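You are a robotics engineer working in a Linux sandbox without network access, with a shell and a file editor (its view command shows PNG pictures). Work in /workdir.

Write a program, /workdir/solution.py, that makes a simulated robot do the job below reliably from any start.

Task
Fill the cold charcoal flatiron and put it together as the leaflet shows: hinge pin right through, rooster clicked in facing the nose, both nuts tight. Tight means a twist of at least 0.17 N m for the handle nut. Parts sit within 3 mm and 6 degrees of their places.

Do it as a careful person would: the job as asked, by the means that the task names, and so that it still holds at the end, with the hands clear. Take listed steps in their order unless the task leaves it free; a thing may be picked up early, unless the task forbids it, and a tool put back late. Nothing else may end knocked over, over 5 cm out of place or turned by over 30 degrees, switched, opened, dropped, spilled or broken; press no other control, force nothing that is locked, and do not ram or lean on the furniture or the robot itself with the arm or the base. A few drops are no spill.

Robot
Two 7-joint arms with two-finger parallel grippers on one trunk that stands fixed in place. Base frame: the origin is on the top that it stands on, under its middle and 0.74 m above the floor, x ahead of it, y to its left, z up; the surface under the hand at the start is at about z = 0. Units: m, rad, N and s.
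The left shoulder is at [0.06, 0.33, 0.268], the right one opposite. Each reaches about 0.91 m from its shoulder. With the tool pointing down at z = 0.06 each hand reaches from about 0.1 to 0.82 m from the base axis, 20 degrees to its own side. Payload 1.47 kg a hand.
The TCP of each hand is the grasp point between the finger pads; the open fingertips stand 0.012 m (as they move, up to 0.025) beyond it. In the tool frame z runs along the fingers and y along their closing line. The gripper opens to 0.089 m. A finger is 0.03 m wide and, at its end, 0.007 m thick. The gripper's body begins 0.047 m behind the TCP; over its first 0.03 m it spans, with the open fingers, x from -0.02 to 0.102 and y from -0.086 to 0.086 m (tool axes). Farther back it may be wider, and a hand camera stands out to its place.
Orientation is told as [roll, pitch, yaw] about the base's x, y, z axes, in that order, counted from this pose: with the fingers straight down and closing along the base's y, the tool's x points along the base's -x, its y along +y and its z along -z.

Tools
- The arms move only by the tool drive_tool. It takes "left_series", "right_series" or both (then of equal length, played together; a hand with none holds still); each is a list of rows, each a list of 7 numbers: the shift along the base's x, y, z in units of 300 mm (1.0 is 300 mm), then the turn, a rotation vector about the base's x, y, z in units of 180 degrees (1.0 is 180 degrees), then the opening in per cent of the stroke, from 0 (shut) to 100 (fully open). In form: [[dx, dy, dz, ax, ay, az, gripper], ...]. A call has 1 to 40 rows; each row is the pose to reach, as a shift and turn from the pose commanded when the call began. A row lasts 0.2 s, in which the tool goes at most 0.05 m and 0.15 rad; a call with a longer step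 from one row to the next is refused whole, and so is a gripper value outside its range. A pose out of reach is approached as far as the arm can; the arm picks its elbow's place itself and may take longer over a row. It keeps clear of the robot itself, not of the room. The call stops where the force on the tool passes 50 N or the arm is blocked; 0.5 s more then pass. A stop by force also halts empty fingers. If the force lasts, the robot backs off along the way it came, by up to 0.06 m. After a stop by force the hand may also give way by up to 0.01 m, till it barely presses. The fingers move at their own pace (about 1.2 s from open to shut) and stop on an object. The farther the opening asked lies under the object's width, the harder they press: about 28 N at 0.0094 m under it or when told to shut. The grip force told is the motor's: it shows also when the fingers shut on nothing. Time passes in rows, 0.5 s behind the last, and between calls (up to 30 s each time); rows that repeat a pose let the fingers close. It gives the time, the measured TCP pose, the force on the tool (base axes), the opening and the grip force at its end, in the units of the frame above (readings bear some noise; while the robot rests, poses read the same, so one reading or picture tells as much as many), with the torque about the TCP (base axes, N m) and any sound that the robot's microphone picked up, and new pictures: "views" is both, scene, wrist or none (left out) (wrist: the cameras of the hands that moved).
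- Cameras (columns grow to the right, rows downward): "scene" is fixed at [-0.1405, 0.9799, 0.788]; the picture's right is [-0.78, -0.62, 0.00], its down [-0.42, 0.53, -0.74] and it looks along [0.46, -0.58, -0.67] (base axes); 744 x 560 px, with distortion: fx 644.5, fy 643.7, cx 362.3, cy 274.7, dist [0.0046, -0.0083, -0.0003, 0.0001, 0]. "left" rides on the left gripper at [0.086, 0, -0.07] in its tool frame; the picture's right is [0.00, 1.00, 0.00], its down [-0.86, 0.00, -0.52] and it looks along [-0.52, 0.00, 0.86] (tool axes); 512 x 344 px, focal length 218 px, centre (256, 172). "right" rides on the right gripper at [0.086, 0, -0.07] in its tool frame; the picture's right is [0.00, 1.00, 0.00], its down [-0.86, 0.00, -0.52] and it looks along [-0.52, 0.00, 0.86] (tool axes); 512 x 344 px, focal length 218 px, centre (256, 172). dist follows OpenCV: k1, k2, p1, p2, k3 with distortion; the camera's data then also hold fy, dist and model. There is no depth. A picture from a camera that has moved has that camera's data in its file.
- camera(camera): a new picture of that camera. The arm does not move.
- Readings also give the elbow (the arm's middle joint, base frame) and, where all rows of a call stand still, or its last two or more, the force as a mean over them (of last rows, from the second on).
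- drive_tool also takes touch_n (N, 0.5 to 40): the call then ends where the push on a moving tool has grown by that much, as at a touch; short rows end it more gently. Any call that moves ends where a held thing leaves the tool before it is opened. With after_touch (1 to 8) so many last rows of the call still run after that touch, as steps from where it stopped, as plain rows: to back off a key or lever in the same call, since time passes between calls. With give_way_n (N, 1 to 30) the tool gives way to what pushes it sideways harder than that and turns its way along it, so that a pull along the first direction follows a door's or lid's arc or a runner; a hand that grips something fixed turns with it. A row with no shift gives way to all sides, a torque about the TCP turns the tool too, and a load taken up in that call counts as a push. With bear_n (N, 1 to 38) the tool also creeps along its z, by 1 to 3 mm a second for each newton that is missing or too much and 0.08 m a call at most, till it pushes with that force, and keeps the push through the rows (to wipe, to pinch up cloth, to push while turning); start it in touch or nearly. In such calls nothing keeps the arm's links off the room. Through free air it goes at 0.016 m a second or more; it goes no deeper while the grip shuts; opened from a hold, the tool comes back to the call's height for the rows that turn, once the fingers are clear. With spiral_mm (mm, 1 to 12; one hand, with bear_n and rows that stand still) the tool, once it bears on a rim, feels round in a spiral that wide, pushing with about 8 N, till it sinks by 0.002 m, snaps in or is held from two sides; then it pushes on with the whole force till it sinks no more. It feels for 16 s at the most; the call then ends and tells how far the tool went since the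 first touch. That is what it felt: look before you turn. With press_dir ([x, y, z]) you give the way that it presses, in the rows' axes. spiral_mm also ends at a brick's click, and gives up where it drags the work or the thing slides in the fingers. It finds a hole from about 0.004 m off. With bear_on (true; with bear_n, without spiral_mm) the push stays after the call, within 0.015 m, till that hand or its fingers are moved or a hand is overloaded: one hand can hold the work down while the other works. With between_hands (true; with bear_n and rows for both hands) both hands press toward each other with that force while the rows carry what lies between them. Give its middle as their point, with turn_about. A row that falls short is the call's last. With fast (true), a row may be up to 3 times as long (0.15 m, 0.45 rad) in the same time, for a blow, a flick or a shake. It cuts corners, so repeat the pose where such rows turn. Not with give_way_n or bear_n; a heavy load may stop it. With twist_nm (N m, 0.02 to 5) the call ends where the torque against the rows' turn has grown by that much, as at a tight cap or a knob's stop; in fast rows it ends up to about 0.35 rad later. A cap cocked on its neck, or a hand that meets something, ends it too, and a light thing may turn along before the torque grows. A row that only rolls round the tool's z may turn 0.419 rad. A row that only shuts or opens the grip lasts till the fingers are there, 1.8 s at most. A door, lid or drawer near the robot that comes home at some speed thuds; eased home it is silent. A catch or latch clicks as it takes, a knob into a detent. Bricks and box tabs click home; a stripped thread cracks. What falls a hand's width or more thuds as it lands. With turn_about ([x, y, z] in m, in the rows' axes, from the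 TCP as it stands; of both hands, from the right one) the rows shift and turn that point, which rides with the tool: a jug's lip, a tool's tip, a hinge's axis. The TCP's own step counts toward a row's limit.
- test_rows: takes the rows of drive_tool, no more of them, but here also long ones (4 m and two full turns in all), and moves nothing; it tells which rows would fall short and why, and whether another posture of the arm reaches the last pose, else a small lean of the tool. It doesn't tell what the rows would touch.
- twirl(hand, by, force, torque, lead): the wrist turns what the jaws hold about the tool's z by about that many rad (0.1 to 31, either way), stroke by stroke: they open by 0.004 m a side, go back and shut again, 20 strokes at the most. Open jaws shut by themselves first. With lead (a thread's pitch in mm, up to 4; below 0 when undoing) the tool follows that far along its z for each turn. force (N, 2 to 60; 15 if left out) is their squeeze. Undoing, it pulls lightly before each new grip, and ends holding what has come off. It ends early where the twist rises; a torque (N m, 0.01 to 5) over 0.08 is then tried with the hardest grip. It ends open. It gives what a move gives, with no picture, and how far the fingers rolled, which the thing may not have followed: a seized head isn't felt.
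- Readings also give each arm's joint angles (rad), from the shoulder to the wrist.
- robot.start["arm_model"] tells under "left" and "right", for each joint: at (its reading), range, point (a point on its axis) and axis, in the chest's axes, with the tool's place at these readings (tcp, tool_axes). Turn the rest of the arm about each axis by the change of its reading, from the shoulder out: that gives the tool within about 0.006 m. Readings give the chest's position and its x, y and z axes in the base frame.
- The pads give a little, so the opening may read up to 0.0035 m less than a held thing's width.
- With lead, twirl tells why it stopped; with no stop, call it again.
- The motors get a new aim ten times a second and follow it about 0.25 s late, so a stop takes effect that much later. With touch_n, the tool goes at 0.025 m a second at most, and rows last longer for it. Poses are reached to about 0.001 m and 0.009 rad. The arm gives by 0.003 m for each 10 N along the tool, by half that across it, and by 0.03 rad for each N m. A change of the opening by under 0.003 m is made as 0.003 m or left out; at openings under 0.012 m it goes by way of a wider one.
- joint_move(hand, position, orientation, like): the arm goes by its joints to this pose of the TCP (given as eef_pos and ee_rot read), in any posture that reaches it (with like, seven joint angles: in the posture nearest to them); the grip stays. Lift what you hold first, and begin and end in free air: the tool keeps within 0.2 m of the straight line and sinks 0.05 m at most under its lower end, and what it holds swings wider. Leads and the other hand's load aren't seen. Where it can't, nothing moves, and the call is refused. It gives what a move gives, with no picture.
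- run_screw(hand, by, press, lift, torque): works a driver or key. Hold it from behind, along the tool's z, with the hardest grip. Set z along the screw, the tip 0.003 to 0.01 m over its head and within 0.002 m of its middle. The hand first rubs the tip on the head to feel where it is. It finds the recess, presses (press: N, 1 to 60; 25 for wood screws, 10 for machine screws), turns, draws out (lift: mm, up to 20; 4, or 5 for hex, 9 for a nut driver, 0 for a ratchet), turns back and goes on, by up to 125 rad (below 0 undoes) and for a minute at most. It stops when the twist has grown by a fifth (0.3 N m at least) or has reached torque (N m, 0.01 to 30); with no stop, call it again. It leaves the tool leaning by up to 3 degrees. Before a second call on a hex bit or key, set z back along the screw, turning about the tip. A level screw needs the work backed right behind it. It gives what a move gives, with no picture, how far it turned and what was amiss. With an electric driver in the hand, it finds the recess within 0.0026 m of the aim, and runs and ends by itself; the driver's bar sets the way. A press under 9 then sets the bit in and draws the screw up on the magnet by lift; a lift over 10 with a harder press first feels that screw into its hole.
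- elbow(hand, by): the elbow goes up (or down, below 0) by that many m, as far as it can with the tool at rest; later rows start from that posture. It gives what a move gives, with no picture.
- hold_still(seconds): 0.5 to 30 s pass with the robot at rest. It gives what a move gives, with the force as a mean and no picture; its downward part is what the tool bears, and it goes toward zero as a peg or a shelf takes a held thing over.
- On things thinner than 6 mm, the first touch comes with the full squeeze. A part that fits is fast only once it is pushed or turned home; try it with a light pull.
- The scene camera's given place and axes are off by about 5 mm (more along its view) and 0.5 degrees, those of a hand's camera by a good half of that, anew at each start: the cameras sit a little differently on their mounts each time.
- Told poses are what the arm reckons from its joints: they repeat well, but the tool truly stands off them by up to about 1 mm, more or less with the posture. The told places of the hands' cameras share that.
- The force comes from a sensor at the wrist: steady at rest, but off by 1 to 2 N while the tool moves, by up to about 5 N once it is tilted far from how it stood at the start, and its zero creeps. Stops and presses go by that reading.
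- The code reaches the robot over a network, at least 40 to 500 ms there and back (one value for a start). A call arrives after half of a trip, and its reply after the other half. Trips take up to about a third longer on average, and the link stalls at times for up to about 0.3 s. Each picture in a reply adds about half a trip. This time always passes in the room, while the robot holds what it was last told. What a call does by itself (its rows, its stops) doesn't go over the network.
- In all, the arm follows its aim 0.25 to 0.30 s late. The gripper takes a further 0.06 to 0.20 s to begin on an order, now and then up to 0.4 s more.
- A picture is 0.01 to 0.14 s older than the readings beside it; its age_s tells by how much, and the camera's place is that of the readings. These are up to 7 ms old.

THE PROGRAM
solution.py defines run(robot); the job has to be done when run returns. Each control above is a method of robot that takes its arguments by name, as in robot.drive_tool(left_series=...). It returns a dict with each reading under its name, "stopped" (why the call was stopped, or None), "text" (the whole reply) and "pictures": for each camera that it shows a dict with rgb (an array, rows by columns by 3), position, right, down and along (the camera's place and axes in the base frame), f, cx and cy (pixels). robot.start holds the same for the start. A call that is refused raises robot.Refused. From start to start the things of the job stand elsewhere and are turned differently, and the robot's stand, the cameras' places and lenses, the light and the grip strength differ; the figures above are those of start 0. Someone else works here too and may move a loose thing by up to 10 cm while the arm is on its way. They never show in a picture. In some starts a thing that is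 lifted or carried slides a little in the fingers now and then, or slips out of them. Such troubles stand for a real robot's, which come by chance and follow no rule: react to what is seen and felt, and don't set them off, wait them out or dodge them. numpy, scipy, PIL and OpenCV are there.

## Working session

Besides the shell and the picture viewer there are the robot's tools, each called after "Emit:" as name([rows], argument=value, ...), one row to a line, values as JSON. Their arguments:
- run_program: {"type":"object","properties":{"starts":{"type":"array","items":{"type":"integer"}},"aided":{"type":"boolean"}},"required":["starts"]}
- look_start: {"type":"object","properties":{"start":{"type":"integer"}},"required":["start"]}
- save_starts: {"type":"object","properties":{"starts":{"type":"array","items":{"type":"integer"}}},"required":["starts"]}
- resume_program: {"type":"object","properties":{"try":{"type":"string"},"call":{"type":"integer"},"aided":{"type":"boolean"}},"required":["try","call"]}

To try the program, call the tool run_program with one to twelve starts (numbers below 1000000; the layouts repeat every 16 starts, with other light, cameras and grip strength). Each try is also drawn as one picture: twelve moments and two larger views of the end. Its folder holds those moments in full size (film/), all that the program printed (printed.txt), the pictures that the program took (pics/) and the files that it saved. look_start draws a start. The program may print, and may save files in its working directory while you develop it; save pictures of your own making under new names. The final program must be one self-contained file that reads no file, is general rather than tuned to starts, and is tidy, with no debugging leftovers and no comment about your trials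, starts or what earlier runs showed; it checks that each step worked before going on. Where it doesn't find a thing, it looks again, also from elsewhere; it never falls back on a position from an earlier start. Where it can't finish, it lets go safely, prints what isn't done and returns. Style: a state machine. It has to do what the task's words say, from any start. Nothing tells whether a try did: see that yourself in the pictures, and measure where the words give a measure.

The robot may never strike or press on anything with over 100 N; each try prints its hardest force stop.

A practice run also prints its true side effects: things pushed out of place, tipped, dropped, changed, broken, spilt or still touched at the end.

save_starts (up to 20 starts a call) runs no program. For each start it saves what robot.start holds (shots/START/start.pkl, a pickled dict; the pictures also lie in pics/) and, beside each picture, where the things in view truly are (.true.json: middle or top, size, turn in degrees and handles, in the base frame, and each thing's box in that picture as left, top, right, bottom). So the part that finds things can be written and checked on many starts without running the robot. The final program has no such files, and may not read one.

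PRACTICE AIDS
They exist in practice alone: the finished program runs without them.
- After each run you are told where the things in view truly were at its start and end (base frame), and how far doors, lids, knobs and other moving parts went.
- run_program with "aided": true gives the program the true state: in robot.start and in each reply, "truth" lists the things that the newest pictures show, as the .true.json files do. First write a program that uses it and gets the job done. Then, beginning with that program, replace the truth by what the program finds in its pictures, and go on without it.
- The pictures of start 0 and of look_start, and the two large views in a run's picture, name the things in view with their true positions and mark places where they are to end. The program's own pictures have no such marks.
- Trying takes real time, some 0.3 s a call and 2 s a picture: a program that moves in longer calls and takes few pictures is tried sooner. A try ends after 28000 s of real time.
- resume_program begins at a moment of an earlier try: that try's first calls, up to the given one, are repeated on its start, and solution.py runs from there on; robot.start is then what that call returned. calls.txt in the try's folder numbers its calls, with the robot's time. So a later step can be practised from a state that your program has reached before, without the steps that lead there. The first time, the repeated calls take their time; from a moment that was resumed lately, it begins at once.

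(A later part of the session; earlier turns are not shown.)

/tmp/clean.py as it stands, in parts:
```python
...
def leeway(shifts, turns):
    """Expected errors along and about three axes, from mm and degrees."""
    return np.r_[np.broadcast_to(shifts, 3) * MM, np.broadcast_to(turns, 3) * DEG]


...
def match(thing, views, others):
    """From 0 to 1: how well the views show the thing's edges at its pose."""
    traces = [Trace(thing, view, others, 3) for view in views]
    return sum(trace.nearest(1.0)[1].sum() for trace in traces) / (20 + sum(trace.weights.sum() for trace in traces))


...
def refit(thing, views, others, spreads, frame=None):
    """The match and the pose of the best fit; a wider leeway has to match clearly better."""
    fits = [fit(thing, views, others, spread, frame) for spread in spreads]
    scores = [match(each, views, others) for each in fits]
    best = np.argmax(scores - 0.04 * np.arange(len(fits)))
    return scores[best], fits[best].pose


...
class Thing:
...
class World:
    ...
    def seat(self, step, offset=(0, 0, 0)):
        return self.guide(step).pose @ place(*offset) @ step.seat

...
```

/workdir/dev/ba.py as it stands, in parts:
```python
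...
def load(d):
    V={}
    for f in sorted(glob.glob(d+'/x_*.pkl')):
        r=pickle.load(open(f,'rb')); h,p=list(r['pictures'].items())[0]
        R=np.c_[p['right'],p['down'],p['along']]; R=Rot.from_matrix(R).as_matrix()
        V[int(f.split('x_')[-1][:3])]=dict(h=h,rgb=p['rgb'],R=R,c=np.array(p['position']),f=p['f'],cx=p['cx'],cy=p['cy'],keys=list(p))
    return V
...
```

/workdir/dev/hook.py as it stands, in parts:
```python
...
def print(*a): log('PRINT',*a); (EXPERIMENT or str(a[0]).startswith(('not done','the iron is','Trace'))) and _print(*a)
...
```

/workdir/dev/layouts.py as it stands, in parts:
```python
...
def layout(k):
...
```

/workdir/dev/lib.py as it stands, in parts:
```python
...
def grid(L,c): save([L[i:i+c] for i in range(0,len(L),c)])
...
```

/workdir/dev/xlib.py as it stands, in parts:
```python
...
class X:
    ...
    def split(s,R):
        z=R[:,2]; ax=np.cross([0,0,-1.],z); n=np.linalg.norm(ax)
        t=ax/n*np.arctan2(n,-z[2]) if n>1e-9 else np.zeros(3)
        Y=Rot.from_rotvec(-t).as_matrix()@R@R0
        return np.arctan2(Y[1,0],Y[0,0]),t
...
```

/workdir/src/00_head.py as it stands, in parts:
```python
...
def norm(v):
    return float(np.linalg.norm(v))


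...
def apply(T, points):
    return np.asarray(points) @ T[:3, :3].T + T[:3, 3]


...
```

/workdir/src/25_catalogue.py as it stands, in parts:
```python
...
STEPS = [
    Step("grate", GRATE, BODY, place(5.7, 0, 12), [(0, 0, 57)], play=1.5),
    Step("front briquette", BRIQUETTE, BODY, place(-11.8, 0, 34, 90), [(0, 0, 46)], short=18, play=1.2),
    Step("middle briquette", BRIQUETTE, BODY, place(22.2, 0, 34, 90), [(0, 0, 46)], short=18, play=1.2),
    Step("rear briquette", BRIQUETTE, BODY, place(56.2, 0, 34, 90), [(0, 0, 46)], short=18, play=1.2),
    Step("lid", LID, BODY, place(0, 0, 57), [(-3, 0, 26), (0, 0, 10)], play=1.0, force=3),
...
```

Emit:
run_program(starts=[124,125,126,127,128,129,130,131,132,133,134,135])

```text
start 124: the program ran to its end; ended at 1900 s after 902 calls; force stops 0; side effects: none; picture: runs/064_start124/film.png
truly, at the start (base frame, m): fire grate middle [0.222, 0.534, 0.027], turned -90.0 degrees; charcoal briquette middle [0.343, 0.521, 0.021], turned -13.0 degrees; charcoal briquette middle [0.135, 0.51, 0.018], turned -94.0 degrees; charcoal briquette middle [0.056, 0.422, 0.012], turned -2.0 degrees; hinge pin middle [0.372, 0.145, 0.026], turned -90.0 degrees; heat shield middle [0.357, 0.24, 0.015], turned -108.0 degrees; wooden handle middle [0.374, 0.041, 0.02], turned 51.0 degrees; rooster latch middle [0.316, 0.686, 0.011], turned -5.0 degrees; handle nut middle [0.53, 0.031, 0.007], turned 149.0 degrees; handle nut middle [0.454, -0.106, 0.007], turned -137.0 degrees; folded orange pouch middle [0.11, 0.865, 0.009], turned -96.0 degrees; coiled strap middle [0.01, 0.881, 0.009], turned 90.0 degrees; charcoal flatiron leaflet middle [0.559, 0.351, 0.133], turned -90.0 degrees; folded green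 pouch middle [0.21, 0.9, 0.009], turned -86.0 degrees; charcoal flatiron work board middle [0.292, 0.3, 0.017], turned -90.0 degrees; flatiron body middle [0.242, 0.3, 0.05], turned -90.0 degrees
truly, at the end (base frame, m): flatiron lid middle [0.241, 0.3, 0.118], turned -91.0 degrees; heat shield middle [0.241, 0.295, 0.095], turned -91.0 degrees; wooden handle middle [0.241, 0.295, 0.146], turned 89.0 degrees; rooster latch middle [0.242, 0.382, 0.087], turned -91.0 degrees; handle nut middle [0.242, 0.34, 0.164], turned 141.0 degrees
truly, parts that move: pink mailer right inner wall turns from 90 (shut) to 0 (open) degrees: 0 at the start, 0 to 0 on the way, 0 at the end
pick: the briquette is not where it was
the iron is put together

start 125: the program ran to its end; ended at 1890 s after 903 calls; force stops 0; side effects: none; picture: runs/064_start125/film.png
truly, at the start (base frame, m): fire grate middle [0.255, 0.539, 0.027], turned -173.0 degrees; charcoal briquette middle [0.35, 0.681, 0.019], turned 45.0 degrees; charcoal briquette middle [0.422, 0.577, 0.021], turned 160.0 degrees; charcoal briquette middle [0.124, 0.452, 0.012], turned -34.0 degrees; flatiron lid middle [0.189, -0.007, 0.061], turned 77.0 degrees; hinge pin middle [0.372, 0.145, 0.026], turned -90.0 degrees; heat shield middle [0.378, 0.239, 0.015], turned 13.0 degrees; wooden handle middle [0.349, -0.068, 0.02], turned 159.0 degrees; rooster latch middle [0.441, 0.472, 0.011], turned -119.0 degrees; handle nut middle [0.481, 0.011, 0.007], turned 97.0 degrees; handle nut middle [0.412, 0.002, 0.016], turned -78.0 degrees; folded orange pouch middle [0.11, 0.865, 0.009], turned -96.0 degrees; coiled strap middle [0.011, 0.881, 0.009], turned 90.0 degrees; folded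 green pouch middle [0.21, 0.9, 0.009], turned -86.0 degrees; pink mailer right inner wall middle [0.06, 1.006, 0.002], turned to 0.0 degrees (shut 90.0, open 0.0); flatiron body middle [0.242, 0.299, 0.05], turned -90.0 degrees
truly, at the end (base frame, m): flatiron lid middle [0.243, 0.301, 0.118], turned -91.0 degrees; hinge pin middle [0.237, 0.204, 0.079], turned -90.0 degrees; heat shield middle [0.242, 0.294, 0.095], turned 89.0 degrees; wooden handle middle [0.243, 0.295, 0.146], turned -91.0 degrees; rooster latch middle [0.243, 0.383, 0.087], turned -90.0 degrees; handle nut middle [0.242, 0.249, 0.164], turned -64.0 degrees; handle nut middle [0.243, 0.341, 0.164], turned -108.0 degrees; folded green pouch middle [0.21, 0.9, 0.009], turned -86.0 degrees
truly, parts that move: pink mailer right inner wall turns from 90 (shut) to 0 (open) degrees: 0 at the start, 0 to 0 on the way, 0 at the end
the iron is put together

start 126: the program ran to its end; ended at 1811 s after 912 calls; force stops 0; side effects: none; picture: runs/064_start126/film.png
truly, at the start (base frame, m): fire grate middle [0.31, 0.434, 0.027], turned 0.0 degrees; charcoal briquette middle [0.343, 0.614, 0.021], turned -37.0 degrees; charcoal briquette middle [0.432, 0.651, 0.012], turned -114.0 degrees; charcoal briquette middle [0.166, 0.184, 0.012], turned 23.0 degrees; flatiron lid middle [0.243, 0.007, 0.061], turned -90.0 degrees; hinge pin middle [0.422, 0.095, 0.026], turned -90.0 degrees; heat shield middle [0.419, 0.187, 0.015], turned -145.0 degrees; wooden handle middle [0.372, -0.072, 0.02], turned 79.0 degrees; rooster latch middle [0.369, 0.514, 0.017], turned 28.0 degrees; handle nut middle [0.59, -0.048, 0.007], turned -86.0 degrees; handle nut middle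 [0.531, -0.094, 0.007], turned 25.0 degrees; charcoal flatiron leaflet middle [0.605, 0.222, 0.133], turned -90.0 degrees; charcoal flatiron work board middle [0.342, 0.25, 0.017], turned -90.0 degrees; flatiron body middle [0.292, 0.249, 0.05], turned -90.0 degrees
truly, at the end (base frame, m): flatiron lid middle [0.292, 0.251, 0.118], turned -91.0 degrees; heat shield middle [0.293, 0.245, 0.095], turned 89.0 degrees; wooden handle middle [0.293, 0.245, 0.146], turned 89.0 degrees; rooster latch middle [0.293, 0.333, 0.087], turned -90.0 degrees; handle nut middle [0.293, 0.291, 0.164], turned 16.0 degrees
truly, parts that move: pink mailer right inner wall turns from 90 (shut) to 0 (open) degrees: 0 at the start, 0 to 0 on the way, 0 at the end; pink mailer right lid wing turns from 90 (shut) to 0 (open) degrees: 0 at the start, 0 to 0 on the way, 0 at the end
pick: the grate is not where it was
lay_down: the briquette has left the fingers
the iron is put together

start 127: the program ran to its end; ended at 1775 s after 882 calls; force stops 0; side effects: none; picture: runs/064_start127/film.png
truly, at the start (base frame, m): fire grate middle [0.317, 0.222, 0.027], turned 2.0 degrees; charcoal briquette middle [0.187, 0.295, 0.018], turned -104.0 degrees; charcoal briquette middle [0.463, 0.275, 0.021], turned 67.0 degrees; charcoal briquette middle [0.458, 0.2, 0.021], turned -11.0 degrees; flatiron lid middle [0.151, -0.068, 0.052], turned -86.0 degrees; hinge pin middle [0.422, -0.105, 0.026], turned -90.0 degrees; heat shield middle [0.427, 0.05, 0.015], turned -90.0 degrees; wooden handle middle [0.595, -0.291, 0.011], turned -16.0 degrees; rooster latch middle [0.393, 0.453, 0.008], turned -94.0 degrees; handle nut middle [0.457, -0.149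, 0.016], turned 26.0 degrees; handle nut middle [0.491, -0.226, 0.011], turned 41.0 degrees; flatiron body middle [0.292, 0.05, 0.05], turned -90.0 degrees; charcoal flatiron work board middle [0.342, 0.05, 0.017], turned -90.0 degrees; charcoal flatiron leaflet middle [0.626, 0.041, 0.133], turned -89.0 degrees
truly, at the end (base frame, m): flatiron lid middle [0.293, 0.05, 0.118], turned -91.0 degrees; hinge pin middle [0.287, -0.046, 0.079], turned -90.0 degrees; heat shield middle [0.292, 0.044, 0.095], turned -90.0 degrees; wooden handle middle [0.293, 0.043, 0.146], turned 89.0 degrees; rooster latch middle [0.292, 0.132, 0.087], turned -89.0 degrees; handle nut middle [0.293, 0.09, 0.164], turned -154.0 degrees; handle nut middle [0.292, -0.002, 0.164], turned 88.0 degrees; folded orange pouch middle [0.16, 0.615, 0.009], turned -96.0 degrees; folded green pouch middle [0.26, 0.65, 0.009], turned -86.0 degrees; pink mailer right inner wall middle [0.11, 0.756, 0.002], turned to 0.0 degrees (shut 90.0, open 0.0); pink mailer right outer wall middle [0.11, 0.824, 0.002], turned to -0.0 degrees (shut 90.0, open 0.0); pink mailer right back ear middle [0.195, 0.833, 0.002], turned to 0.0 degrees (shut 90.0, open 0.0); pink mailer right lid wing middle [0.283, 0.843, 0.002], turned to 0.0 degrees (shut 90.0, open 0.0); pink mailer middle [0.11, 0.95, 0.002], turned -90.0 degrees; pink mailer lid middle [0.282, 0.95, 0.002], turned to -0.0 degrees (shut 90.0, open 0.0)
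truly, parts that move: pink mailer right inner wall turns from 90 (shut) to 0 (open) degrees: 0 at the start, 0 to 0 on the way, 0 at the end; pink mailer right wall top turns from 90 (shut) to 0 (open) degrees: 0 at the start, 0 to 0 on the way, 0 at the end; pink mailer right outer wall turns from 90 (shut) to 0 (open) degrees: -0 at the start, -0 to -0 on the way, -0 at the end; pink mailer right back ear turns from 90 (shut) to 0 (open) degrees: 0 at the start, 0 to 0 on the way, 0 at the end; pink mailer right lid wing turns from 90 (shut) to 0 (open) degrees: 0 at the start, 0 to 0 on the way, 0 at the end; pink mailer lid turns from 90 (shut) to 0 (open) degrees: -0 at the start, -0 to -0 on the way, -0 at the end
the iron is put together

start 128: the program ran to its end; ended at 1797 s after 941 calls; force stops 0; side effects: none; picture: runs/064_start128/film.png
truly, at the start (base frame, m): fire grate middle [0.198, 0.595, 0.023], turned -53.0 degrees; charcoal briquette middle [0.301, 0.739, 0.012], turned -30.0 degrees; charcoal briquette middle [0.46, 0.432, 0.021], turned -84.0 degrees; charcoal briquette middle [0.452, 0.631, 0.021], turned 77.0 degrees; flatiron lid middle [0.24, 0.026, 0.061], turned 58.0 degrees; hinge pin middle [0.422, 0.145, 0.026], turned -90.0 degrees; heat shield middle [0.417, 0.252, 0.015], turned 110.0 degrees; wooden handle middle [0.377, 0.025, 0.02], turned -90.0 degrees; rooster latch middle [0.496, 0.576, 0.008], turned 14.0 degrees; handle nut middle [0.419, 0.041, 0.016], turned 175.0 degrees; handle nut middle [0.54, -0.014, 0.007], turned -116.0 degrees; charcoal flatiron leaflet middle [0.616, 0.28, 0.133], turned -86.0 degrees; charcoal flatiron work board middle [0.342, 0.3, 0.017], turned -90.0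 degrees; flatiron body middle [0.292, 0.299, 0.05], turned -90.0 degrees
truly, at the end (base frame, m): flatiron lid middle [0.292, 0.3, 0.118], turned -91.0 degrees; heat shield middle [0.293, 0.294, 0.095], turned -90.0 degrees; wooden handle middle [0.293, 0.294, 0.146], turned 89.0 degrees; rooster latch middle [0.292, 0.382, 0.087], turned -90.0 degrees; handle nut middle [0.293, 0.34, 0.164], turned -134.0 degrees; handle nut middle [0.292, 0.248, 0.164], turned -132.0 degrees; folded orange pouch middle [0.16, 0.865, 0.009], turned -96.0 degrees; folded green pouch middle [0.26, 0.9, 0.009], turned -86.0 degrees
truly, parts that move: pink mailer right inner wall turns from 90 (shut) to 0 (open) degrees: 0 at the start, 0 to 0 on the way, 0 at the end; pink mailer right lid wing turns from 90 (shut) to 0 (open) degrees: 0 at the start, 0 to 0 on the way, 0 at the end; pink mailer right back ear turns from 90 (shut) to 0 (open) degrees: 0 at the start, 0 to 0 on the way, 0 at the end
the iron is put together

start 129: the program ran to its end; ended at 2006 s after 865 calls; force stops 0; side effects: none; picture: runs/064_start129/film.png
truly, at the start (base frame, m): fire grate middle [0.125, 0.508, 0.023], turned 124.0 degrees; charcoal briquette middle [0.389, 0.717, 0.012], turned 87.0 degrees; charcoal briquette middle [0.424, 0.485, 0.021], turned 101.0 degrees; charcoal briquette middle [0.26, 0.508, 0.021], turned 0.0 degrees; flatiron lid middle [0.13, 0.038, 0.058], turned -99.0 degrees; hinge pin middle [0.372, 0.145, 0.026], turned -90.0 degrees; heat shield middle [0.376, 0.254, 0.015], turned 139.0 degrees; wooden handle middle [0.336, -0.076, 0.02], turned 96.0 degrees; rooster latch middle [0.401, 0.392, 0.017], turned 153.0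 degrees; handle nut middle [0.54, 0.048, 0.007], turned 58.0 degrees; handle nut middle [0.488, -0.024, 0.007], turned -156.0 degrees; charcoal flatiron leaflet middle [0.578, 0.321, 0.133], turned -89.0 degrees; flatiron body middle [0.242, 0.299, 0.05], turned -90.0 degrees; charcoal flatiron work board middle [0.292, 0.3, 0.017], turned -90.0 degrees
truly, at the end (base frame, m): flatiron lid middle [0.243, 0.3, 0.118], turned -91.0 degrees; heat shield middle [0.243, 0.294, 0.095], turned -91.0 degrees; wooden handle middle [0.242, 0.294, 0.146], turned -90.0 degrees; rooster latch middle [0.243, 0.383, 0.087], turned -90.0 degrees; handle nut middle [0.242, 0.248, 0.164], turned 177.0 degrees; handle nut middle [0.243, 0.34, 0.164], turned -46.0 degrees
truly, parts that move: pink mailer right inner wall turns from 90 (shut) to 0 (open) degrees: 0 at the start, 0 to 0 on the way, 0 at the end
pick: the grate is not where it was
the iron is put together

start 130: the program ran to its end; ended at 1560 s after 839 calls; force stops 0; side effects: none; picture: runs/064_start130/film.png
truly, at the start (base frame, m): fire grate middle [0.199, 0.522, 0.023], turned 36.0 degrees; charcoal briquette middle [0.389, 0.446, 0.021], turned -46.0 degrees; charcoal briquette middle [0.31, 0.577, 0.021], turned -176.0 degrees; charcoal briquette middle [0.208, 0.285, 0.021], turned -21.0 degrees; flatiron lid middle [0.218, 0.058, 0.061], turned 69.0 degrees; hinge pin middle [0.422, 0.145, 0.026], turned -90.0 degrees; heat shield middle [0.423, 0.218, 0.015], turned 179.0 degrees; wooden handle middle [0.377, 0.025, 0.02], turned -90.0 degrees; rooster latch middle [0.452, 0.516, 0.017], turned 151.0 degrees; handle nut middle [0.516, -0.003, 0.007], turned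 -73.0 degrees; handle nut middle [0.465, -0.026, 0.016], turned -95.0 degrees; flatiron body middle [0.292, 0.3, 0.05], turned -90.0 degrees; charcoal flatiron leaflet middle [0.618, 0.316, 0.133], turned -93.0 degrees; charcoal flatiron work board middle [0.342, 0.3, 0.017], turned -90.0 degrees
truly, at the end (base frame, m): flatiron lid middle [0.292, 0.299, 0.118], turned -91.0 degrees; heat shield middle [0.293, 0.294, 0.095], turned 90.0 degrees; wooden handle middle [0.292, 0.292, 0.146], turned -91.0 degrees; rooster latch middle [0.292, 0.382, 0.087], turned -90.0 degrees; handle nut middle [0.293, 0.339, 0.164], turned 122.0 degrees
truly, parts that move: pink mailer right inner wall turns from 90 (shut) to 0 (open) degrees: 0 at the start, 0 to 0 on the way, 0 at the end
the iron is put together

start 131: the program ran to its end; ended at 1812 s after 856 calls; force stops 0; side effects: none; picture: runs/064_start131/film.png
truly, at the start (base frame, m): fire grate middle [0.211, 0.519, 0.027], turned -48.0 degrees; charcoal briquette middle [0.42, 0.611, 0.021], turned 25.0 degrees; charcoal briquette middle [0.385, 0.45, 0.021], turned 72.0 degrees; charcoal briquette middle [0.415, 0.541, 0.021], turned 101.0 degrees; flatiron lid middle [0.198, -0.053, 0.061], turned 28.0 degrees; hinge pin middle [0.372, 0.145, 0.026], turned -90.0 degrees; heat shield middle [0.354, 0.25, 0.015], turned -74.0 degrees; wooden handle middle [0.429, -0.091, 0.018], turned -31.0 degrees; rooster latch middle [0.371, 0.689, 0.01], turned -55.0 degrees; handle nut middle [0.379, 0.084, 0.016], turned 35.0 degrees; handle nut middle [0.5, 0.011, 0.007], turned 108.0 degrees; flatiron body middle [0.242, 0.299, 0.05], turned -90.0 degrees; charcoal flatiron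 leaflet middle [0.567, 0.334, 0.133], turned -91.0 degrees; charcoal flatiron work board middle [0.292, 0.3, 0.017], turned -90.0 degrees
truly, at the end (base frame, m): flatiron lid middle [0.242, 0.301, 0.118], turned -90.0 degrees; heat shield middle [0.242, 0.295, 0.095], turned -90.0 degrees; wooden handle middle [0.242, 0.294, 0.146], turned 90.0 degrees; rooster latch middle [0.242, 0.383, 0.087], turned -89.0 degrees; handle nut middle [0.242, 0.341, 0.164], turned 170.0 degrees; handle nut middle [0.242, 0.249, 0.164], turned 53.0 degrees
truly, parts that move: pink mailer right inner wall turns from 90 (shut) to 0 (open) degrees: 0 at the start, 0 to 0 on the way, 0 at the end
the iron is put together

start 132: the program ran to its end; ended at 1779 s after 811 calls; force stops 0; side effects: none; picture: runs/064_start132/film.png
truly, at the start (base frame, m): charcoal briquette middle [0.286, 0.623, 0.021], turned 58.0 degrees; charcoal briquette middle [0.374, 0.517, 0.021], turned 11.0 degrees; charcoal briquette middle [0.469, 0.602, 0.012], turned -25.0 degrees; flatiron lid middle [0.196, 0.003, 0.061], turned 95.0 degrees; hinge pin middle [0.372, 0.145, 0.026], turned -90.0 degrees; heat shield middle [0.372, 0.279, 0.015], turned 19.0 degrees; wooden handle middle [0.34, 0.006, 0.02], turned -54.0 degrees; rooster latch middle [0.165, 0.232, 0.017], turned 92.0 degrees; handle nut middle [0.423, 0.078, 0.016], turned 64.0 degrees; handle nut middle [0.523, 0.009, 0.007], turned -106.0 degrees; charcoal flatiron leaflet middle [0.565, 0.3, 0.133], turned -90.0 degrees; flatiron body middle [0.242, 0.299, 0.05], turned -90.0 degrees; charcoal flatiron work board middle [0.292, 0.3, 0.017], turned -90.0 degrees
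truly, at the end (base frame, m): flatiron lid middle [0.248, 0.297, 0.118], turned -83.0 degrees; hinge pin middle [0.254, 0.201, 0.079], turned -84.0 degrees; heat shield middle [0.249, 0.291, 0.095], turned -83.0 degrees; wooden handle middle [0.249, 0.291, 0.146], turned -83.0 degrees; rooster latch middle [0.239, 0.379, 0.087], turned -84.0 degrees; handle nut middle [0.254, 0.246, 0.164], turned -123.0 degrees; handle nut middle [0.243, 0.337, 0.164], turned 6.0 degrees; folded orange pouch middle [0.11, 0.865, 0.009], turned -96.0 degrees; folded green pouch middle [0.21, 0.9, 0.009], turned -86.0 degrees; coiled strap middle [0.011, 0.881, 0.009], turned 90.0 degrees
truly, parts that move: pink mailer right inner wall turns from 90 (shut) to 0 (open) degrees: 0 at the start, 0 to 0 on the way, 0 at the end
pick: the briquette is not where it was
pick: the fingers did not close on the rooster
the iron is put together

start 133: the program ran to its end; ended at 1835 s after 896 calls; force stops 0; side effects: none; picture: runs/064_start133/film.png
truly, at the start (base frame, m): fire grate middle [0.23, 0.565, 0.025], turned 58.0 degrees; charcoal briquette middle [0.353, 0.614, 0.021], turned -18.0 degrees; charcoal briquette middle [0.466, 0.465, 0.021], turned 85.0 degrees; charcoal briquette middle [0.204, 0.422, 0.021], turned -143.0 degrees; flatiron lid middle [0.198, -0.052, 0.061], turned 42.0 degrees; hinge pin middle [0.422, 0.095, 0.026], turned -90.0 degrees; heat shield middle [0.441, 0.316, 0.015], turned 4.0 degrees; wooden handle middle [0.441, -0.003, 0.02], turned -37.0 degrees; rooster latch middle [0.272, 0.437, 0.017], turned -10.0 degrees; handle nut middle [0.428, -0.086, 0.016], turned -30.0 degrees; handle nut middle [0.556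, -0.107, 0.007], turned 19.0 degrees; charcoal flatiron leaflet middle [0.617, 0.257, 0.133], turned -89.0 degrees; coiled strap middle [0.06, 0.831, 0.009], turned 90.0 degrees; folded orange pouch middle [0.16, 0.815, 0.009], turned -96.0 degrees; flatiron body middle [0.292, 0.25, 0.05], turned -90.0 degrees; charcoal flatiron work board middle [0.342, 0.25, 0.017], turned -90.0 degrees
truly, at the end (base frame, m): flatiron lid middle [0.292, 0.25, 0.118], turned -91.0 degrees; heat shield middle [0.292, 0.243, 0.095], turned 89.0 degrees; wooden handle middle [0.292, 0.243, 0.146], turned -91.0 degrees; rooster latch middle [0.293, 0.333, 0.087], turned -90.0 degrees; handle nut middle [0.293, 0.29, 0.164], turned -177.0 degrees
truly, parts that move: pink mailer right inner wall turns from 90 (shut) to 0 (open) degrees: 0 at the start, 0 to 0 on the way, 0 at the end
the iron is put together

start 134: the program ran to its end; ended at 1794 s after 858 calls; force stops 0; side effects: none; picture: runs/064_start134/film.png
truly, at the start (base frame, m): fire grate middle [0.21, 0.502, 0.027], turned 42.0 degrees; charcoal briquette middle [0.381, 0.629, 0.021], turned 57.0 degrees; charcoal briquette middle [0.252, 0.655, 0.021], turned -105.0 degrees; charcoal briquette middle [0.415, 0.482, 0.021], turned -35.0 degrees; flatiron lid middle [0.218, -0.026, 0.061], turned -102.0 degrees; hinge pin middle [0.372, 0.145, 0.026], turned -90.0 degrees; heat shield middle [0.409, 0.268, 0.015], turned 85.0 degrees; wooden handle middle [0.541, 0.008, 0.011], turned -163.0 degrees; rooster latch middle [0.161, 0.289, 0.017], turned 50.0 degrees; handle nut middle [0.415, 0.067, 0.016], turned -108.0 degrees; handle nut middle [0.402, 0.012, 0.016],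 turned -80.0 degrees; folded orange pouch middle [0.11, 0.865, 0.009], turned -96.0 degrees; coiled strap middle [0.011, 0.881, 0.009], turned 90.0 degrees; folded green pouch middle [0.21, 0.9, 0.009], turned -86.0 degrees; pink mailer right inner wall middle [0.06, 1.006, 0.002], turned to 0.0 degrees (shut 90.0, open 0.0); pink mailer right wall top middle [0.06, 1.04, 0.002], turned to 0.0 degrees (shut 90.0, open 0.0)
truly, at the end (base frame, m): flatiron lid middle [0.243, 0.299, 0.118], turned -91.0 degrees; heat shield middle [0.244, 0.293, 0.095], turned 89.0 degrees; wooden handle middle [0.243, 0.293, 0.146], turned 89.0 degrees; rooster latch middle [0.243, 0.382, 0.087], turned -90.0 degrees; handle nut middle [0.244, 0.339, 0.164], turned 51.0 degrees
truly, parts that move: pink mailer right inner wall turns from 90 (shut) to 0 (open) degrees: 0 at the start, 0 to 0 on the way, 0 at the end; pink mailer right wall top turns from 90 (shut) to 0 (open) degrees: 0 at the start, 0 to 0 on the way, 0 at the end
the iron is put together

start 135: the program ran to its end; ended at 1705 s after 853 calls; force stops 0; side effects: none; picture: runs/064_start135/film.png
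truly, at the start (base frame, m): fire grate middle [0.28, 0.566, 0.027], turned 118.0 degrees; charcoal briquette middle [0.455, 0.382, 0.021], turned 51.0 degrees; charcoal briquette middle [0.455, 0.614, 0.021], turned 114.0 degrees; charcoal briquette middle [0.37, 0.378, 0.021], turned -180.0 degrees; flatiron lid middle [0.272, 0.0, 0.061], turned -90.0 degrees; hinge pin middle [0.422, 0.095, 0.026], turned -90.0 degrees; heat shield middle [0.398, 0.249, 0.015], turned -113.0 degrees; wooden handle middle [0.377, -0.025, 0.02], turned -90.0 degrees; rooster latch middle [0.397, 0.612, 0.016], turned -163.0 degrees; handle nut middle [0.53, -0.05, 0.007], turned -112.0 degrees; handle nut middle [0.431, -0.116, 0.016], turned 7.0 degrees; charcoal flatiron leaflet middle [0.61, 0.291, 0.133], turned -86.0 degrees; charcoal flatiron work board middle [0.342, 0.25, 0.017], turned -90.0 degrees; flatiron body middle [0.292, 0.249, 0.05], turned -90.0 degrees
truly, at the end (base frame, m): flatiron lid middle [0.293, 0.25, 0.118], turned -91.0 degrees; hinge pin middle [0.287, 0.154, 0.079], turned -91.0 degrees; heat shield middle [0.293, 0.244, 0.095], turned 90.0 degrees; wooden handle middle [0.293, 0.244, 0.146], turned 89.0 degrees; rooster latch middle [0.293, 0.332, 0.087], turned -90.0 degrees; handle nut middle [0.293, 0.29, 0.164], turned -80.0 degrees; handle nut middle [0.292, 0.198, 0.164], turned -27.0 degrees; folded green pouch middle [0.26, 0.85, 0.009], turned -86.0 degrees
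truly, parts that move: pink mailer right inner wall turns from 90 (shut) to 0 (open) degrees: 0 at the start, 0 to 0 on the way, 0 at the end; pink mailer right lid wing turns from 90 (shut) to 0 (open) degrees: 0 at the start, 0 to 0 on the way, 0 at the end
the iron is put together
```

```bash
cd /workdir && cat src/*.py | cmp - solution.py && echo same && dev/V 064
```

```text
same
124 gra 0.7/0(0.6) bri 0.7/1(0.6) bri 0.9/2(0.7) bri 0.9/1(0.6) hin 1.4/2(0.3) nut 1.1/0(0.4)
125 gra 0.3/1(0.6) bri 3.2/3(0.6) bri 3.7/1(0.5) bri 2.8/0(0.5) hin 2.1/1(0.5) nut 1.0/0(0.5)
126 gra 1.5/1(0.6) bri 1.2/1(0.7) bri 0.7/0(0.7) bri 1.5/0(0.7) hin 1.2/1(0.4) nut 2.0/0(0.4)
127 gra 1.6/0(0.6) bri 1.7/1(0.6) bri 1.1/0(0.7) bri 1.3/1(0.7) hin 1.7/2(0.3) nut 1.6/0(0.5)
128 gra 0.8/1(0.6) bri 1.6/1(0.6) bri 0.9/0(0.7) bri 0.7/0(0.7) hin 1.6/2(0.3) nut 1.8/0(0.3)
129 gra 0.5/0(0.6) bri 1.5/0(0.7) bri 1.1/1(0.7) bri 1.1/1(0.7) hin 1.4/1(0.4) nut 0.9/0(0.5)
130 gra 1.1/0(0.6) bri 0.8/1(0.7) bri 1.5/0(0.7) bri 1.6/0(0.7) hin 1.4/1(0.5) nut 1.3/0(0.4)
131 gra 0.2/0(0.6) bri 0.6/0(0.7) bri 0.8/0(0.7) bri 0.9/1(0.6) hin 0.7/1(0.3) nut 1.5/0(0.5)
132 gra 0.3/0(0.5) bri 2.5/1(0.7) bri 0.8/1(0.7) bri 1.6/1(0.8) hin 2.5/1(0.1) nut 0.8/0(0.1)
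133 gra 0.7/0(0.6) bri 1.0/1(0.6) bri 1.3/1(0.6) bri 0.4/0(0.7) hin 1.1/2(0.4) nut 1.0/0(0.5)
134 gra 1.0/0(0.6) bri 0.6/2(0.6) bri 0.9/1(0.6) bri 1.2/1(0.6) hin 0.6/0(0.3) nut 2.0/0(0.5)
135 gra 1.3/0(0.6) bri 0.3/0(0.6) bri 0.7/0(0.7) bri 0.6/1(0.7) hin 1.8/2(0.4) nut 1.3/0(0.5)
```

```bash
cd /workdir && ls; ls runs 2>/dev/null | tail -20; cat dev/V; cat dev/L; cat dev/S; cat dev/E
```

```text
data
dev
pics
runs
shots
solution.py
src
start0
061_start118
061_start119
061_start120
061_start121
061_start122
061_start123
062_start117
063_start117
064_start124
064_start125
064_start126
064_start127
064_start128
064_start129
064_start130
064_start131
064_start132
064_start133
064_start134
064_start135
#!/usr/bin/env python
"""V batch : measure hidden parts of unaided runs from their pictures; sheet -> /tmp/a.png"""
exec(open('/workdir/dev/layouts.py').read())
def view(f,width=FULL_OPENING):
    c=json.load(open(f)); a=FA(); a.width=width
    E=pose(c['position'],Rotation.from_matrix(np.c_[c['right'],c['down'],c['along']]).as_matrix()); a.tool=E@inverse(CAMERA_MOUNT)
    return View(dict(c,rgb=cv2.imread(f[:-4]+'png')[...,::-1].copy()),a)
def register(v,body,others):
    seen=fit(body,[v],others,leeway(3,.7)); v.arm.mount=inverse(v.tool)@body.pose@inverse(seen.pose)@v.eye
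def crop(v,p,r):
    c=v.project(p); h=int(r*v.focal/norm(p-v.eye[:3,3]))
    return cv2.resize((255*(cv2.getRectSubPix(v.rgb,(2*h,2*h),tuple(map(float,np.clip(c,0,(511,343)))))/255)**.6).astype('uint8'),(250,250),interpolation=cv2.INTER_CUBIC)
L=[]
for d in sorted(glob.glob(f'/workdir/runs/{sys.argv[1]}*')):
    k=int(d.split('start')[1]); w,_=layout(k%16); body=w.iron[0]; lid=Thing(LID,w.seat(STEPS[4])); w.things=[body,lid]
    P=[Thing(s.part,w.seat(s)) for s in STEPS]
    F=sorted((f for f in glob.glob(d+'/pics/*.json') if 'scene' not in f),key=lambda f:int(f.split('/')[-1].split('_')[0]))
    def near(f): c=json.load(open(f)); return norm((np.array(c['position'])-P[2].middle)[:2])<.14 and c['position'][2]<.32
    good=[]
    for f in filter(near,F[25:110]):
        v=view(f); register(v,body,[])
        if min(refit(t,[v],[body],[leeway((1.5,1.5,.2),(.2,.2,2))])[0] for t in P[:4])>.36 and match(body,[v],[])>.45 and min(v.share(t,[body]) for t in P[1:4])>.3 and evidence(P[3],[v],[body])>.8*match(P[3],[v],[body]): good.append((f,v))
    out=[]
    def meas(i,V,O):
        s,T=refit(P[i],V,[body]+[t for t in O if t is not P[i]],[leeway((2,2,1),(1,1,3))]); g=gap(P[i].pose,T)
        out.append(f"{P[i].part.name[:3]} {norm(apply(T,P[i].part.shape.middle)-P[i].middle)*1000:.1f}/{0 if P[i].part is NUT else norm(g[3:])/DEG:.0f}({s:.1f})")
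    pair=[[a[1],b[1]] for a,b in zip(good,good[1:]) if F.index(b[0])-F.index(a[0])==1 and apart(a[1].tool,b[1].tool)>.03][-1:]
    V=pair[0] if pair else [g[1] for g in good[-1:]]
    for i in range(4) if V else (): meas(i,V,P[:4])
    E=[view(f) for f in F[-6:-2]]
    for v in E: register(v,body,P[4:])
    meas(5,E[2:],P); meas(10,E[:2],P)
    print(k,' '.join(out))
    b=max(E[2:],key=lambda v:v.sees(apply(P[5].pose,[(.029,0,.004),(-.025,0,.009)]),[body,*P[6:],lid]).sum())
    ims=[crop(max(V,key=lambda v:sum(v.share(t,[body]) for t in P[1:4])),P[2].middle,.075) if V else np.zeros((250,250,3),'uint8'),crop(b,P[5].middle+(0,.01,.025),.07)]
    cv2.putText(ims[0],str(k),(4,18),0,.6,(255,255,0),2); L+=ims
grid(L,6)
#!/bin/bash
# L run from_call to_call : log excerpt
awk -v a=$2 -v b=$3 '$1>=a && $1<=b' /workdir/runs/$1/log.txt | grep -v "RELEASE\|CHOOSE\|RECOVER\| LIFT \| CLEAR " | sed 's/^\([0-9]*\) [0-9]*s */\1 /; s/cpu [0-9]*//; s/drive_tool stopped in row [0-9]* (\(left\|right\) hand): //; s/  */ /g; s/\. /  /g; s/  */ /g; s/-0 /0 /g' | cut -c1-170
#!/bin/bash
# S batch : trouble summary
for d in /workdir/runs/$1*; do echo "== ${d##*/} $(grep -c ' DRAG' $d/log.txt) drags, in: $(grep ' IN ' $d/log.txt | sed 's/.* IN \(....\).*calls \([0-9]*\).*/\1\2/' | grep -v '[a-z ][23]$' | tr '\n' ' ')"; grep -E "TROUBLE|passed|left the tool" $d/log.txt | grep -v "no clear way" | sed 's/^\([0-9]*\) [0-9]*s */\1 /; s/TROUBLE //; s/; the commanded.*//' | cut -c1-130 | head -${2:-7}; done
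#!/usr/bin/env python
"""E batch : last true offsets (mm) of each part from its place, from the aided views"""
import sys,glob,pickle,numpy as np
NOM={'fire grate':[(0,-5.7,39)],'charcoal briquette':[(0,11.8,43),(0,-22.2,43),(0,-56.2,43)],'flatiron lid':[(0,0,118)],'hinge pin':[(-4,-95.7,79.5)],'rooster latch':[(0,82.8,87)],'heat shield':[(0,-6.2,95)],'wooden handle':[(0,-6.2,146)],'handle nut':[(0,39.8,164),(0,-52.2,164)]}
for d in sorted(glob.glob(f'/workdir/runs/{sys.argv[1]}*')):
    last={}; body=None
    for f in sorted(glob.glob(d+'/w_*.pkl')):
        T=pickle.load(open(f,'rb'))['truth']
        b=[t for t in T if t['name']=='flatiron body']
        if not b and ('flatiron lid',0) in last: b=[t for t in T if t['name']=='flatiron lid']
        if b: body=b[0]
        if body is None: continue
        a=np.radians(body['yaw']+90); R=np.array([[np.cos(a),np.sin(a),0],[-np.sin(a),np.cos(a),0],[0,0,1]])
        for t in T:
            if t is body: continue
            p=R@((np.array(t['centre'])-np.array(body['centre'])*(1,1,0))*1000)
            for i,n in enumerate(NOM.get(t['name'],[])):
                if np.linalg.norm(p-n)<14: last[t['name'],i]=(p-n,(t['yaw']-body['yaw']+45)%90-45)
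    print(d.split('_')[-1],len(last),' '.join(f"{k[0].split()[-1][:3]}({v[0][0]:.1f},{v[0][1]:.1f},{v[0][2]:.1f}{'' if 'nut' in k[0] else f';{v[1]:.0f}'})" for k,v in last.items() if np.linalg.norm(v[0])>float((sys.argv+[1.5])[2]) or 'nut' not in k[0] and abs(v[1])>3))
```

View /tmp/a.png

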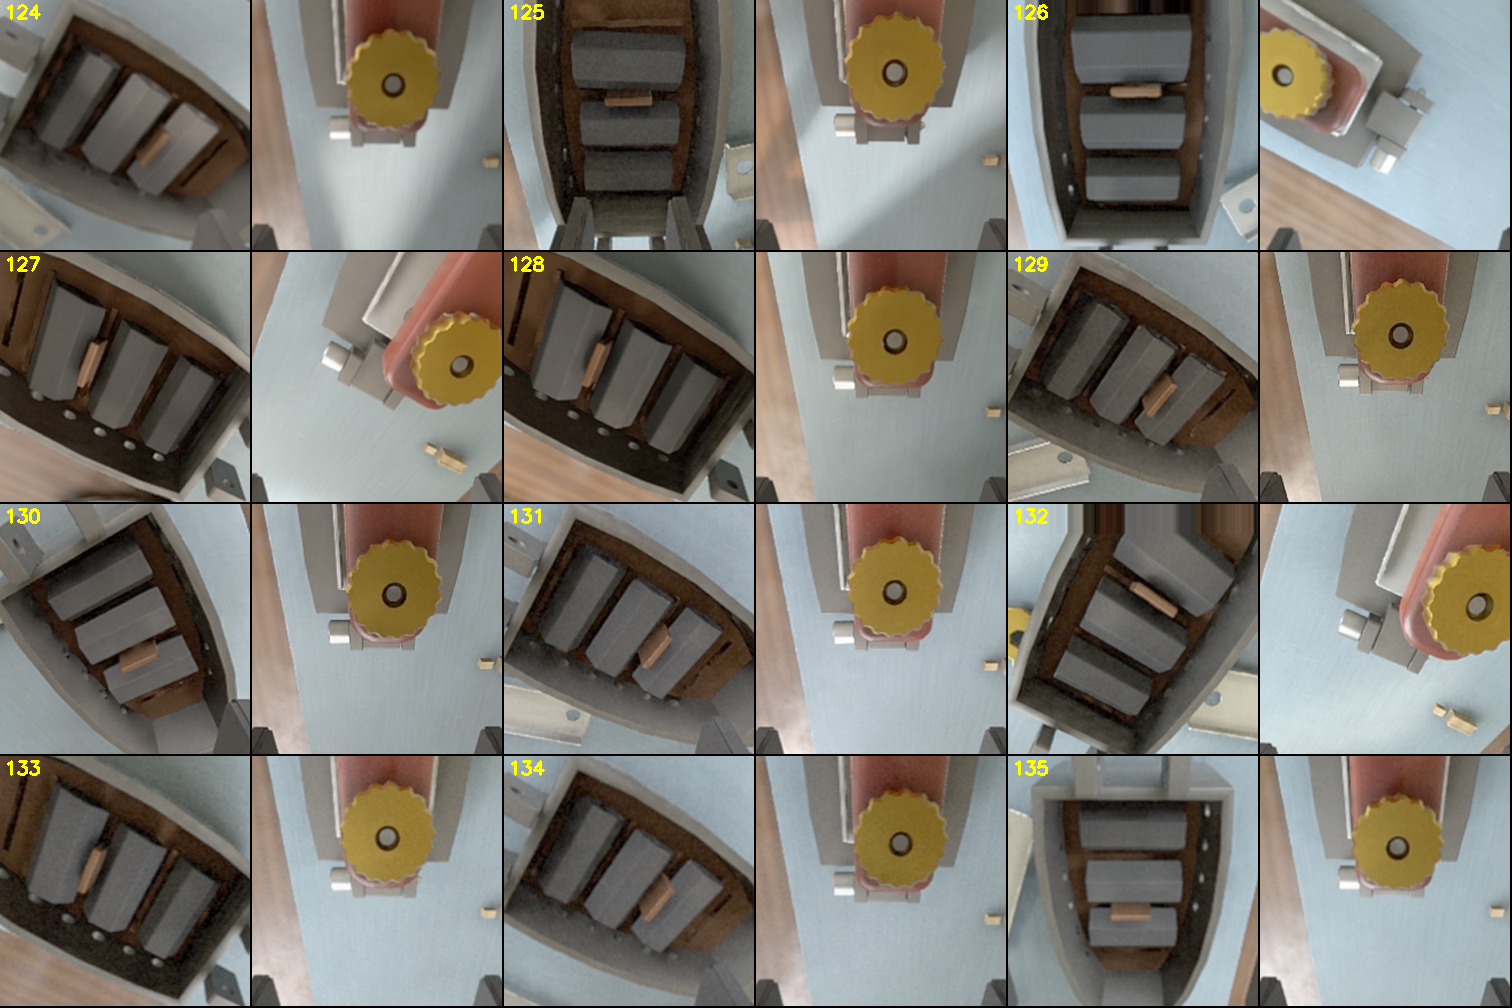

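```bash
cd /workdir && ls runs/064_start125 runs/064_start132 && cat runs/064_start125/printed.txt runs/064_start132/printed.txt && ls runs/064_start125/pics | tr '\n' ' ' | sed 's/[0-9]*_[a-z]*.json//g'
```

```text
runs/064_start125:
calls.txt
film
film.png
pics
printed.txt
solution.py

runs/064_start132:
calls.txt
film
film.png
pics
printed.txt
solution.py
the iron is put together
pick: the briquette is not where it was
pick: the fingers did not close on the rooster
the iron is put together
 000_left.png  000_right.png  000_scene.png  002_left.png  004_right.png  009_left.png  015_left.png  020_right.png  024_left.png  028_left.png  032_left.png  036_left.png  039_left.png  043_left.png  048_right.png  052_right.png  056_right.png  059_right.png  063_right.png  069_right.png  075_right.png  081_left.png  084_left.png  088_left.png  091_left.png  095_left.png  098_left.png  103_left.png  109_left.png  116_left.png  122_left.png  127_left.png  130_left.png  144_left.png  149_left.png  155_left.png  161_left.png  168_left.png  173_left.png  187_left.png  192_left.png  199_left.png  204_left.png  210_left.png  213_left.png  224_left.png  229_left.png  237_right.png  252_left.png  258_left.png  265_right.png  280_left.png  286_left.png  291_left.png  296_left.png  303_left.png  308_left.png  313_left.png  317_left.png  327_left.png  332_left.png  339_left.png  353_left.png  359_left.png  364_left.png  369_left.png  375_left.png  381_left.png  385_left.png  388_left.png  400_left.png  405_left.png  412_right.png  427_left.png  432_left.png  437_right.png  445_right.png  452_left.png  457_left.png  463_left.png  466_left.png  470_left.png  473_left.png  484_left.png  490_left.png  495_left.png  500_left.png  506_left.png  511_left.png  516_left.png  519_left.png  533_left.png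  538_left.png  544_left.png  549_left.png  555_left.png  560_left.png  565_left.png  568_left.png  571_left.png  581_left.png  586_left.png  592_left.png  598_left.png  602_left.png  605_left.png  622_left.png  627_left.png  633_left.png  638_left.png  644_left.png  649_left.png  653_left.png  656_left.png  661_left.png  664_left.png  675_left.png  680_left.png  684_right.png  689_right.png  698_left.png  703_left.png  707_left.png  710_left.png  721_left.png  726_left.png  732_left.png  737_left.png  743_left.png  748_left.png  753_left.png  756_left.png  772_left.png  837_left.png  840_left.png  844_left.png  849_left.png  856_left.png  861_left.png  865_left.png  868_left.png  871_left.png  874_left.png  943_left.png  946_left.png  950_left.png  955_left.png  960_left.png  965_left.png 
```

```bash
cd /workdir && cat > /tmp/v125.py <<'EOF'
src=open('/workdir/dev/V').read().split('L=[]')[0]
exec(src)
d='/workdir/runs/064_start125'; k=125
w,_=layout(k%16); body=w.iron[0]; P=[Thing(s.part,w.seat(s)) for s in STEPS[:4]]
F=sorted((f for f in glob.glob(d+'/pics/*.json') if 'scene' not in f),key=lambda f:int(f.split('/')[-1].split('_')[0]))
L=[]
for f in F:
    n=int(f.split('/')[-1].split('_')[0])
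    if not 290<=n<=450: continue
    c=json.load(open(f))
    if norm((np.array(c['position'])-P[2].middle)[:2])>.2: continue
    v=view(f); register(v,body,[])
    out=[]
    for i in range(4):
        s,T=refit(P[i],[v],[body]+[t for t in P if t is not P[i]],[leeway((2,2,1),(1,1,3))])
        out.append(f"{np.round((apply(T,P[i].part.shape.middle)-P[i].middle)*1000,1)}({s:.2f})")
    print(n,np.round(c['position'],3),f"body {match(body,[v],[]):.2f}",*out)
    im=crop(v,P[2].middle,.085); cv2.putText(im,str(n),(4,18),0,.6,(255,255,0),2); L.append(im)
grid(L,6)
EOF
python /tmp/v125.py
```

```text
313 [0.24 0.35 0.2 ] body 0.71 [-0.1 -0.  -0.3](0.62) [-0.1 -0.3 -1.1](0.70) [ 0.2 -3.6  1.1](0.44) [-0.  -1.3 -0.1](0.34)
317 [0.24 0.35 0.18] body 0.66 [-0.2  0.  -0.2](0.55) [-0.1 -0.5 -1.5](0.68) [-0.3  0.2 -0.6](0.33) [ 0.   4.9 -0.8](0.04)
327 [0.21 0.33 0.2 ] body 0.82 [ 0.   0.1 -0.3](0.65) [ 0.  -0.1 -1. ](0.69) [-0.2 -2.  -0.2](0.60) [1.6 0.5 0.5](0.51)
332 [0.27 0.33 0.2 ] body 0.82 [-0.1  0.1 -0.4](0.59) [-0.2 -0.1 -1.4](0.63) [-0.5 -2.3 -0.7](0.56) [-1.1  0.2  0.6](0.45)
339 [0.24 0.36 0.18] body 0.67 [-0.1 -0.2 -0.1](0.63) [-0.  -0.6 -1.1](0.68) [-0.2 -2.5 -0.3](0.60) [1.1 0.1 0.2](0.43)
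353 [0.21 0.33 0.2 ] body 0.82 [-0.1  0.2 -0.2](0.63) [ 0.2 -0.  -1.2](0.68) [ 0.4  0.4 -0.5](0.64) [0.1 0.5 0.4](0.49)
359 [0.27 0.33 0.2 ] body 0.83 [-0.1  0.1 -0.3](0.60) [-0.2 -0.1 -1.3](0.66) [ 0.3  0.2 -0.8](0.59) [-1.2  0.3  0.7](0.44)
385 [0.24 0.33 0.2 ] body 0.53 [-0.1 -0.3 -0. ](0.66) [-0.  -0.6 -1.2](0.71) [ 0.4 -0.2 -0.7](0.70) [-0.3 -0.1  0.6](0.47)
388 [0.24 0.33 0.18] body 0.60 [-0.1  0.  -0.2](0.64) [-0.1 -0.2 -1.6](0.67) [ 0.4  0.2 -0.8](0.68) [ 0.2  1.1 -0.2](0.51)
400 [0.21 0.29 0.2 ] body 0.83 [-0.2  0.5  0.1](0.62) [ 0.   0.1 -1.1](0.59) [ 0.5  0.4 -1. ](0.61) [-0.9  2.5 -0.9](0.70)
405 [0.27 0.29 0.2 ] body 0.83 [0.1 0.6 0.2](0.57) [-0.2  0.2 -1.6](0.62) [ 0.3  0.4 -1. ](0.60) [-1.   2.4 -1. ](0.65)
412 [0.24 0.33 0.18] body 0.71 [-0.   0.  -0.2](0.60) [-0.  -0.2 -1.5](0.65) [ 0.4  0.1 -0.9](0.62) [-0.7  2.1 -0.9](0.61)
427 [0.19 0.21 0.2 ] body 0.62 [-0.6 -3.5  0.7](0.57) [-0.2 -3.2 -0.4](0.59) [ 0.5 -3.3 -0.4](0.59) [-0.5 -5.4 -0.9](0.55)
432 [0.24 0.18 0.2 ] body 0.81 [-0.1 -0.2  0.6](0.66) [-0.2  0.3 -0.4](0.66) [ 0.5  0.9 -0.5](0.69) [-0.6 -0.8 -0.9](0.55)
```

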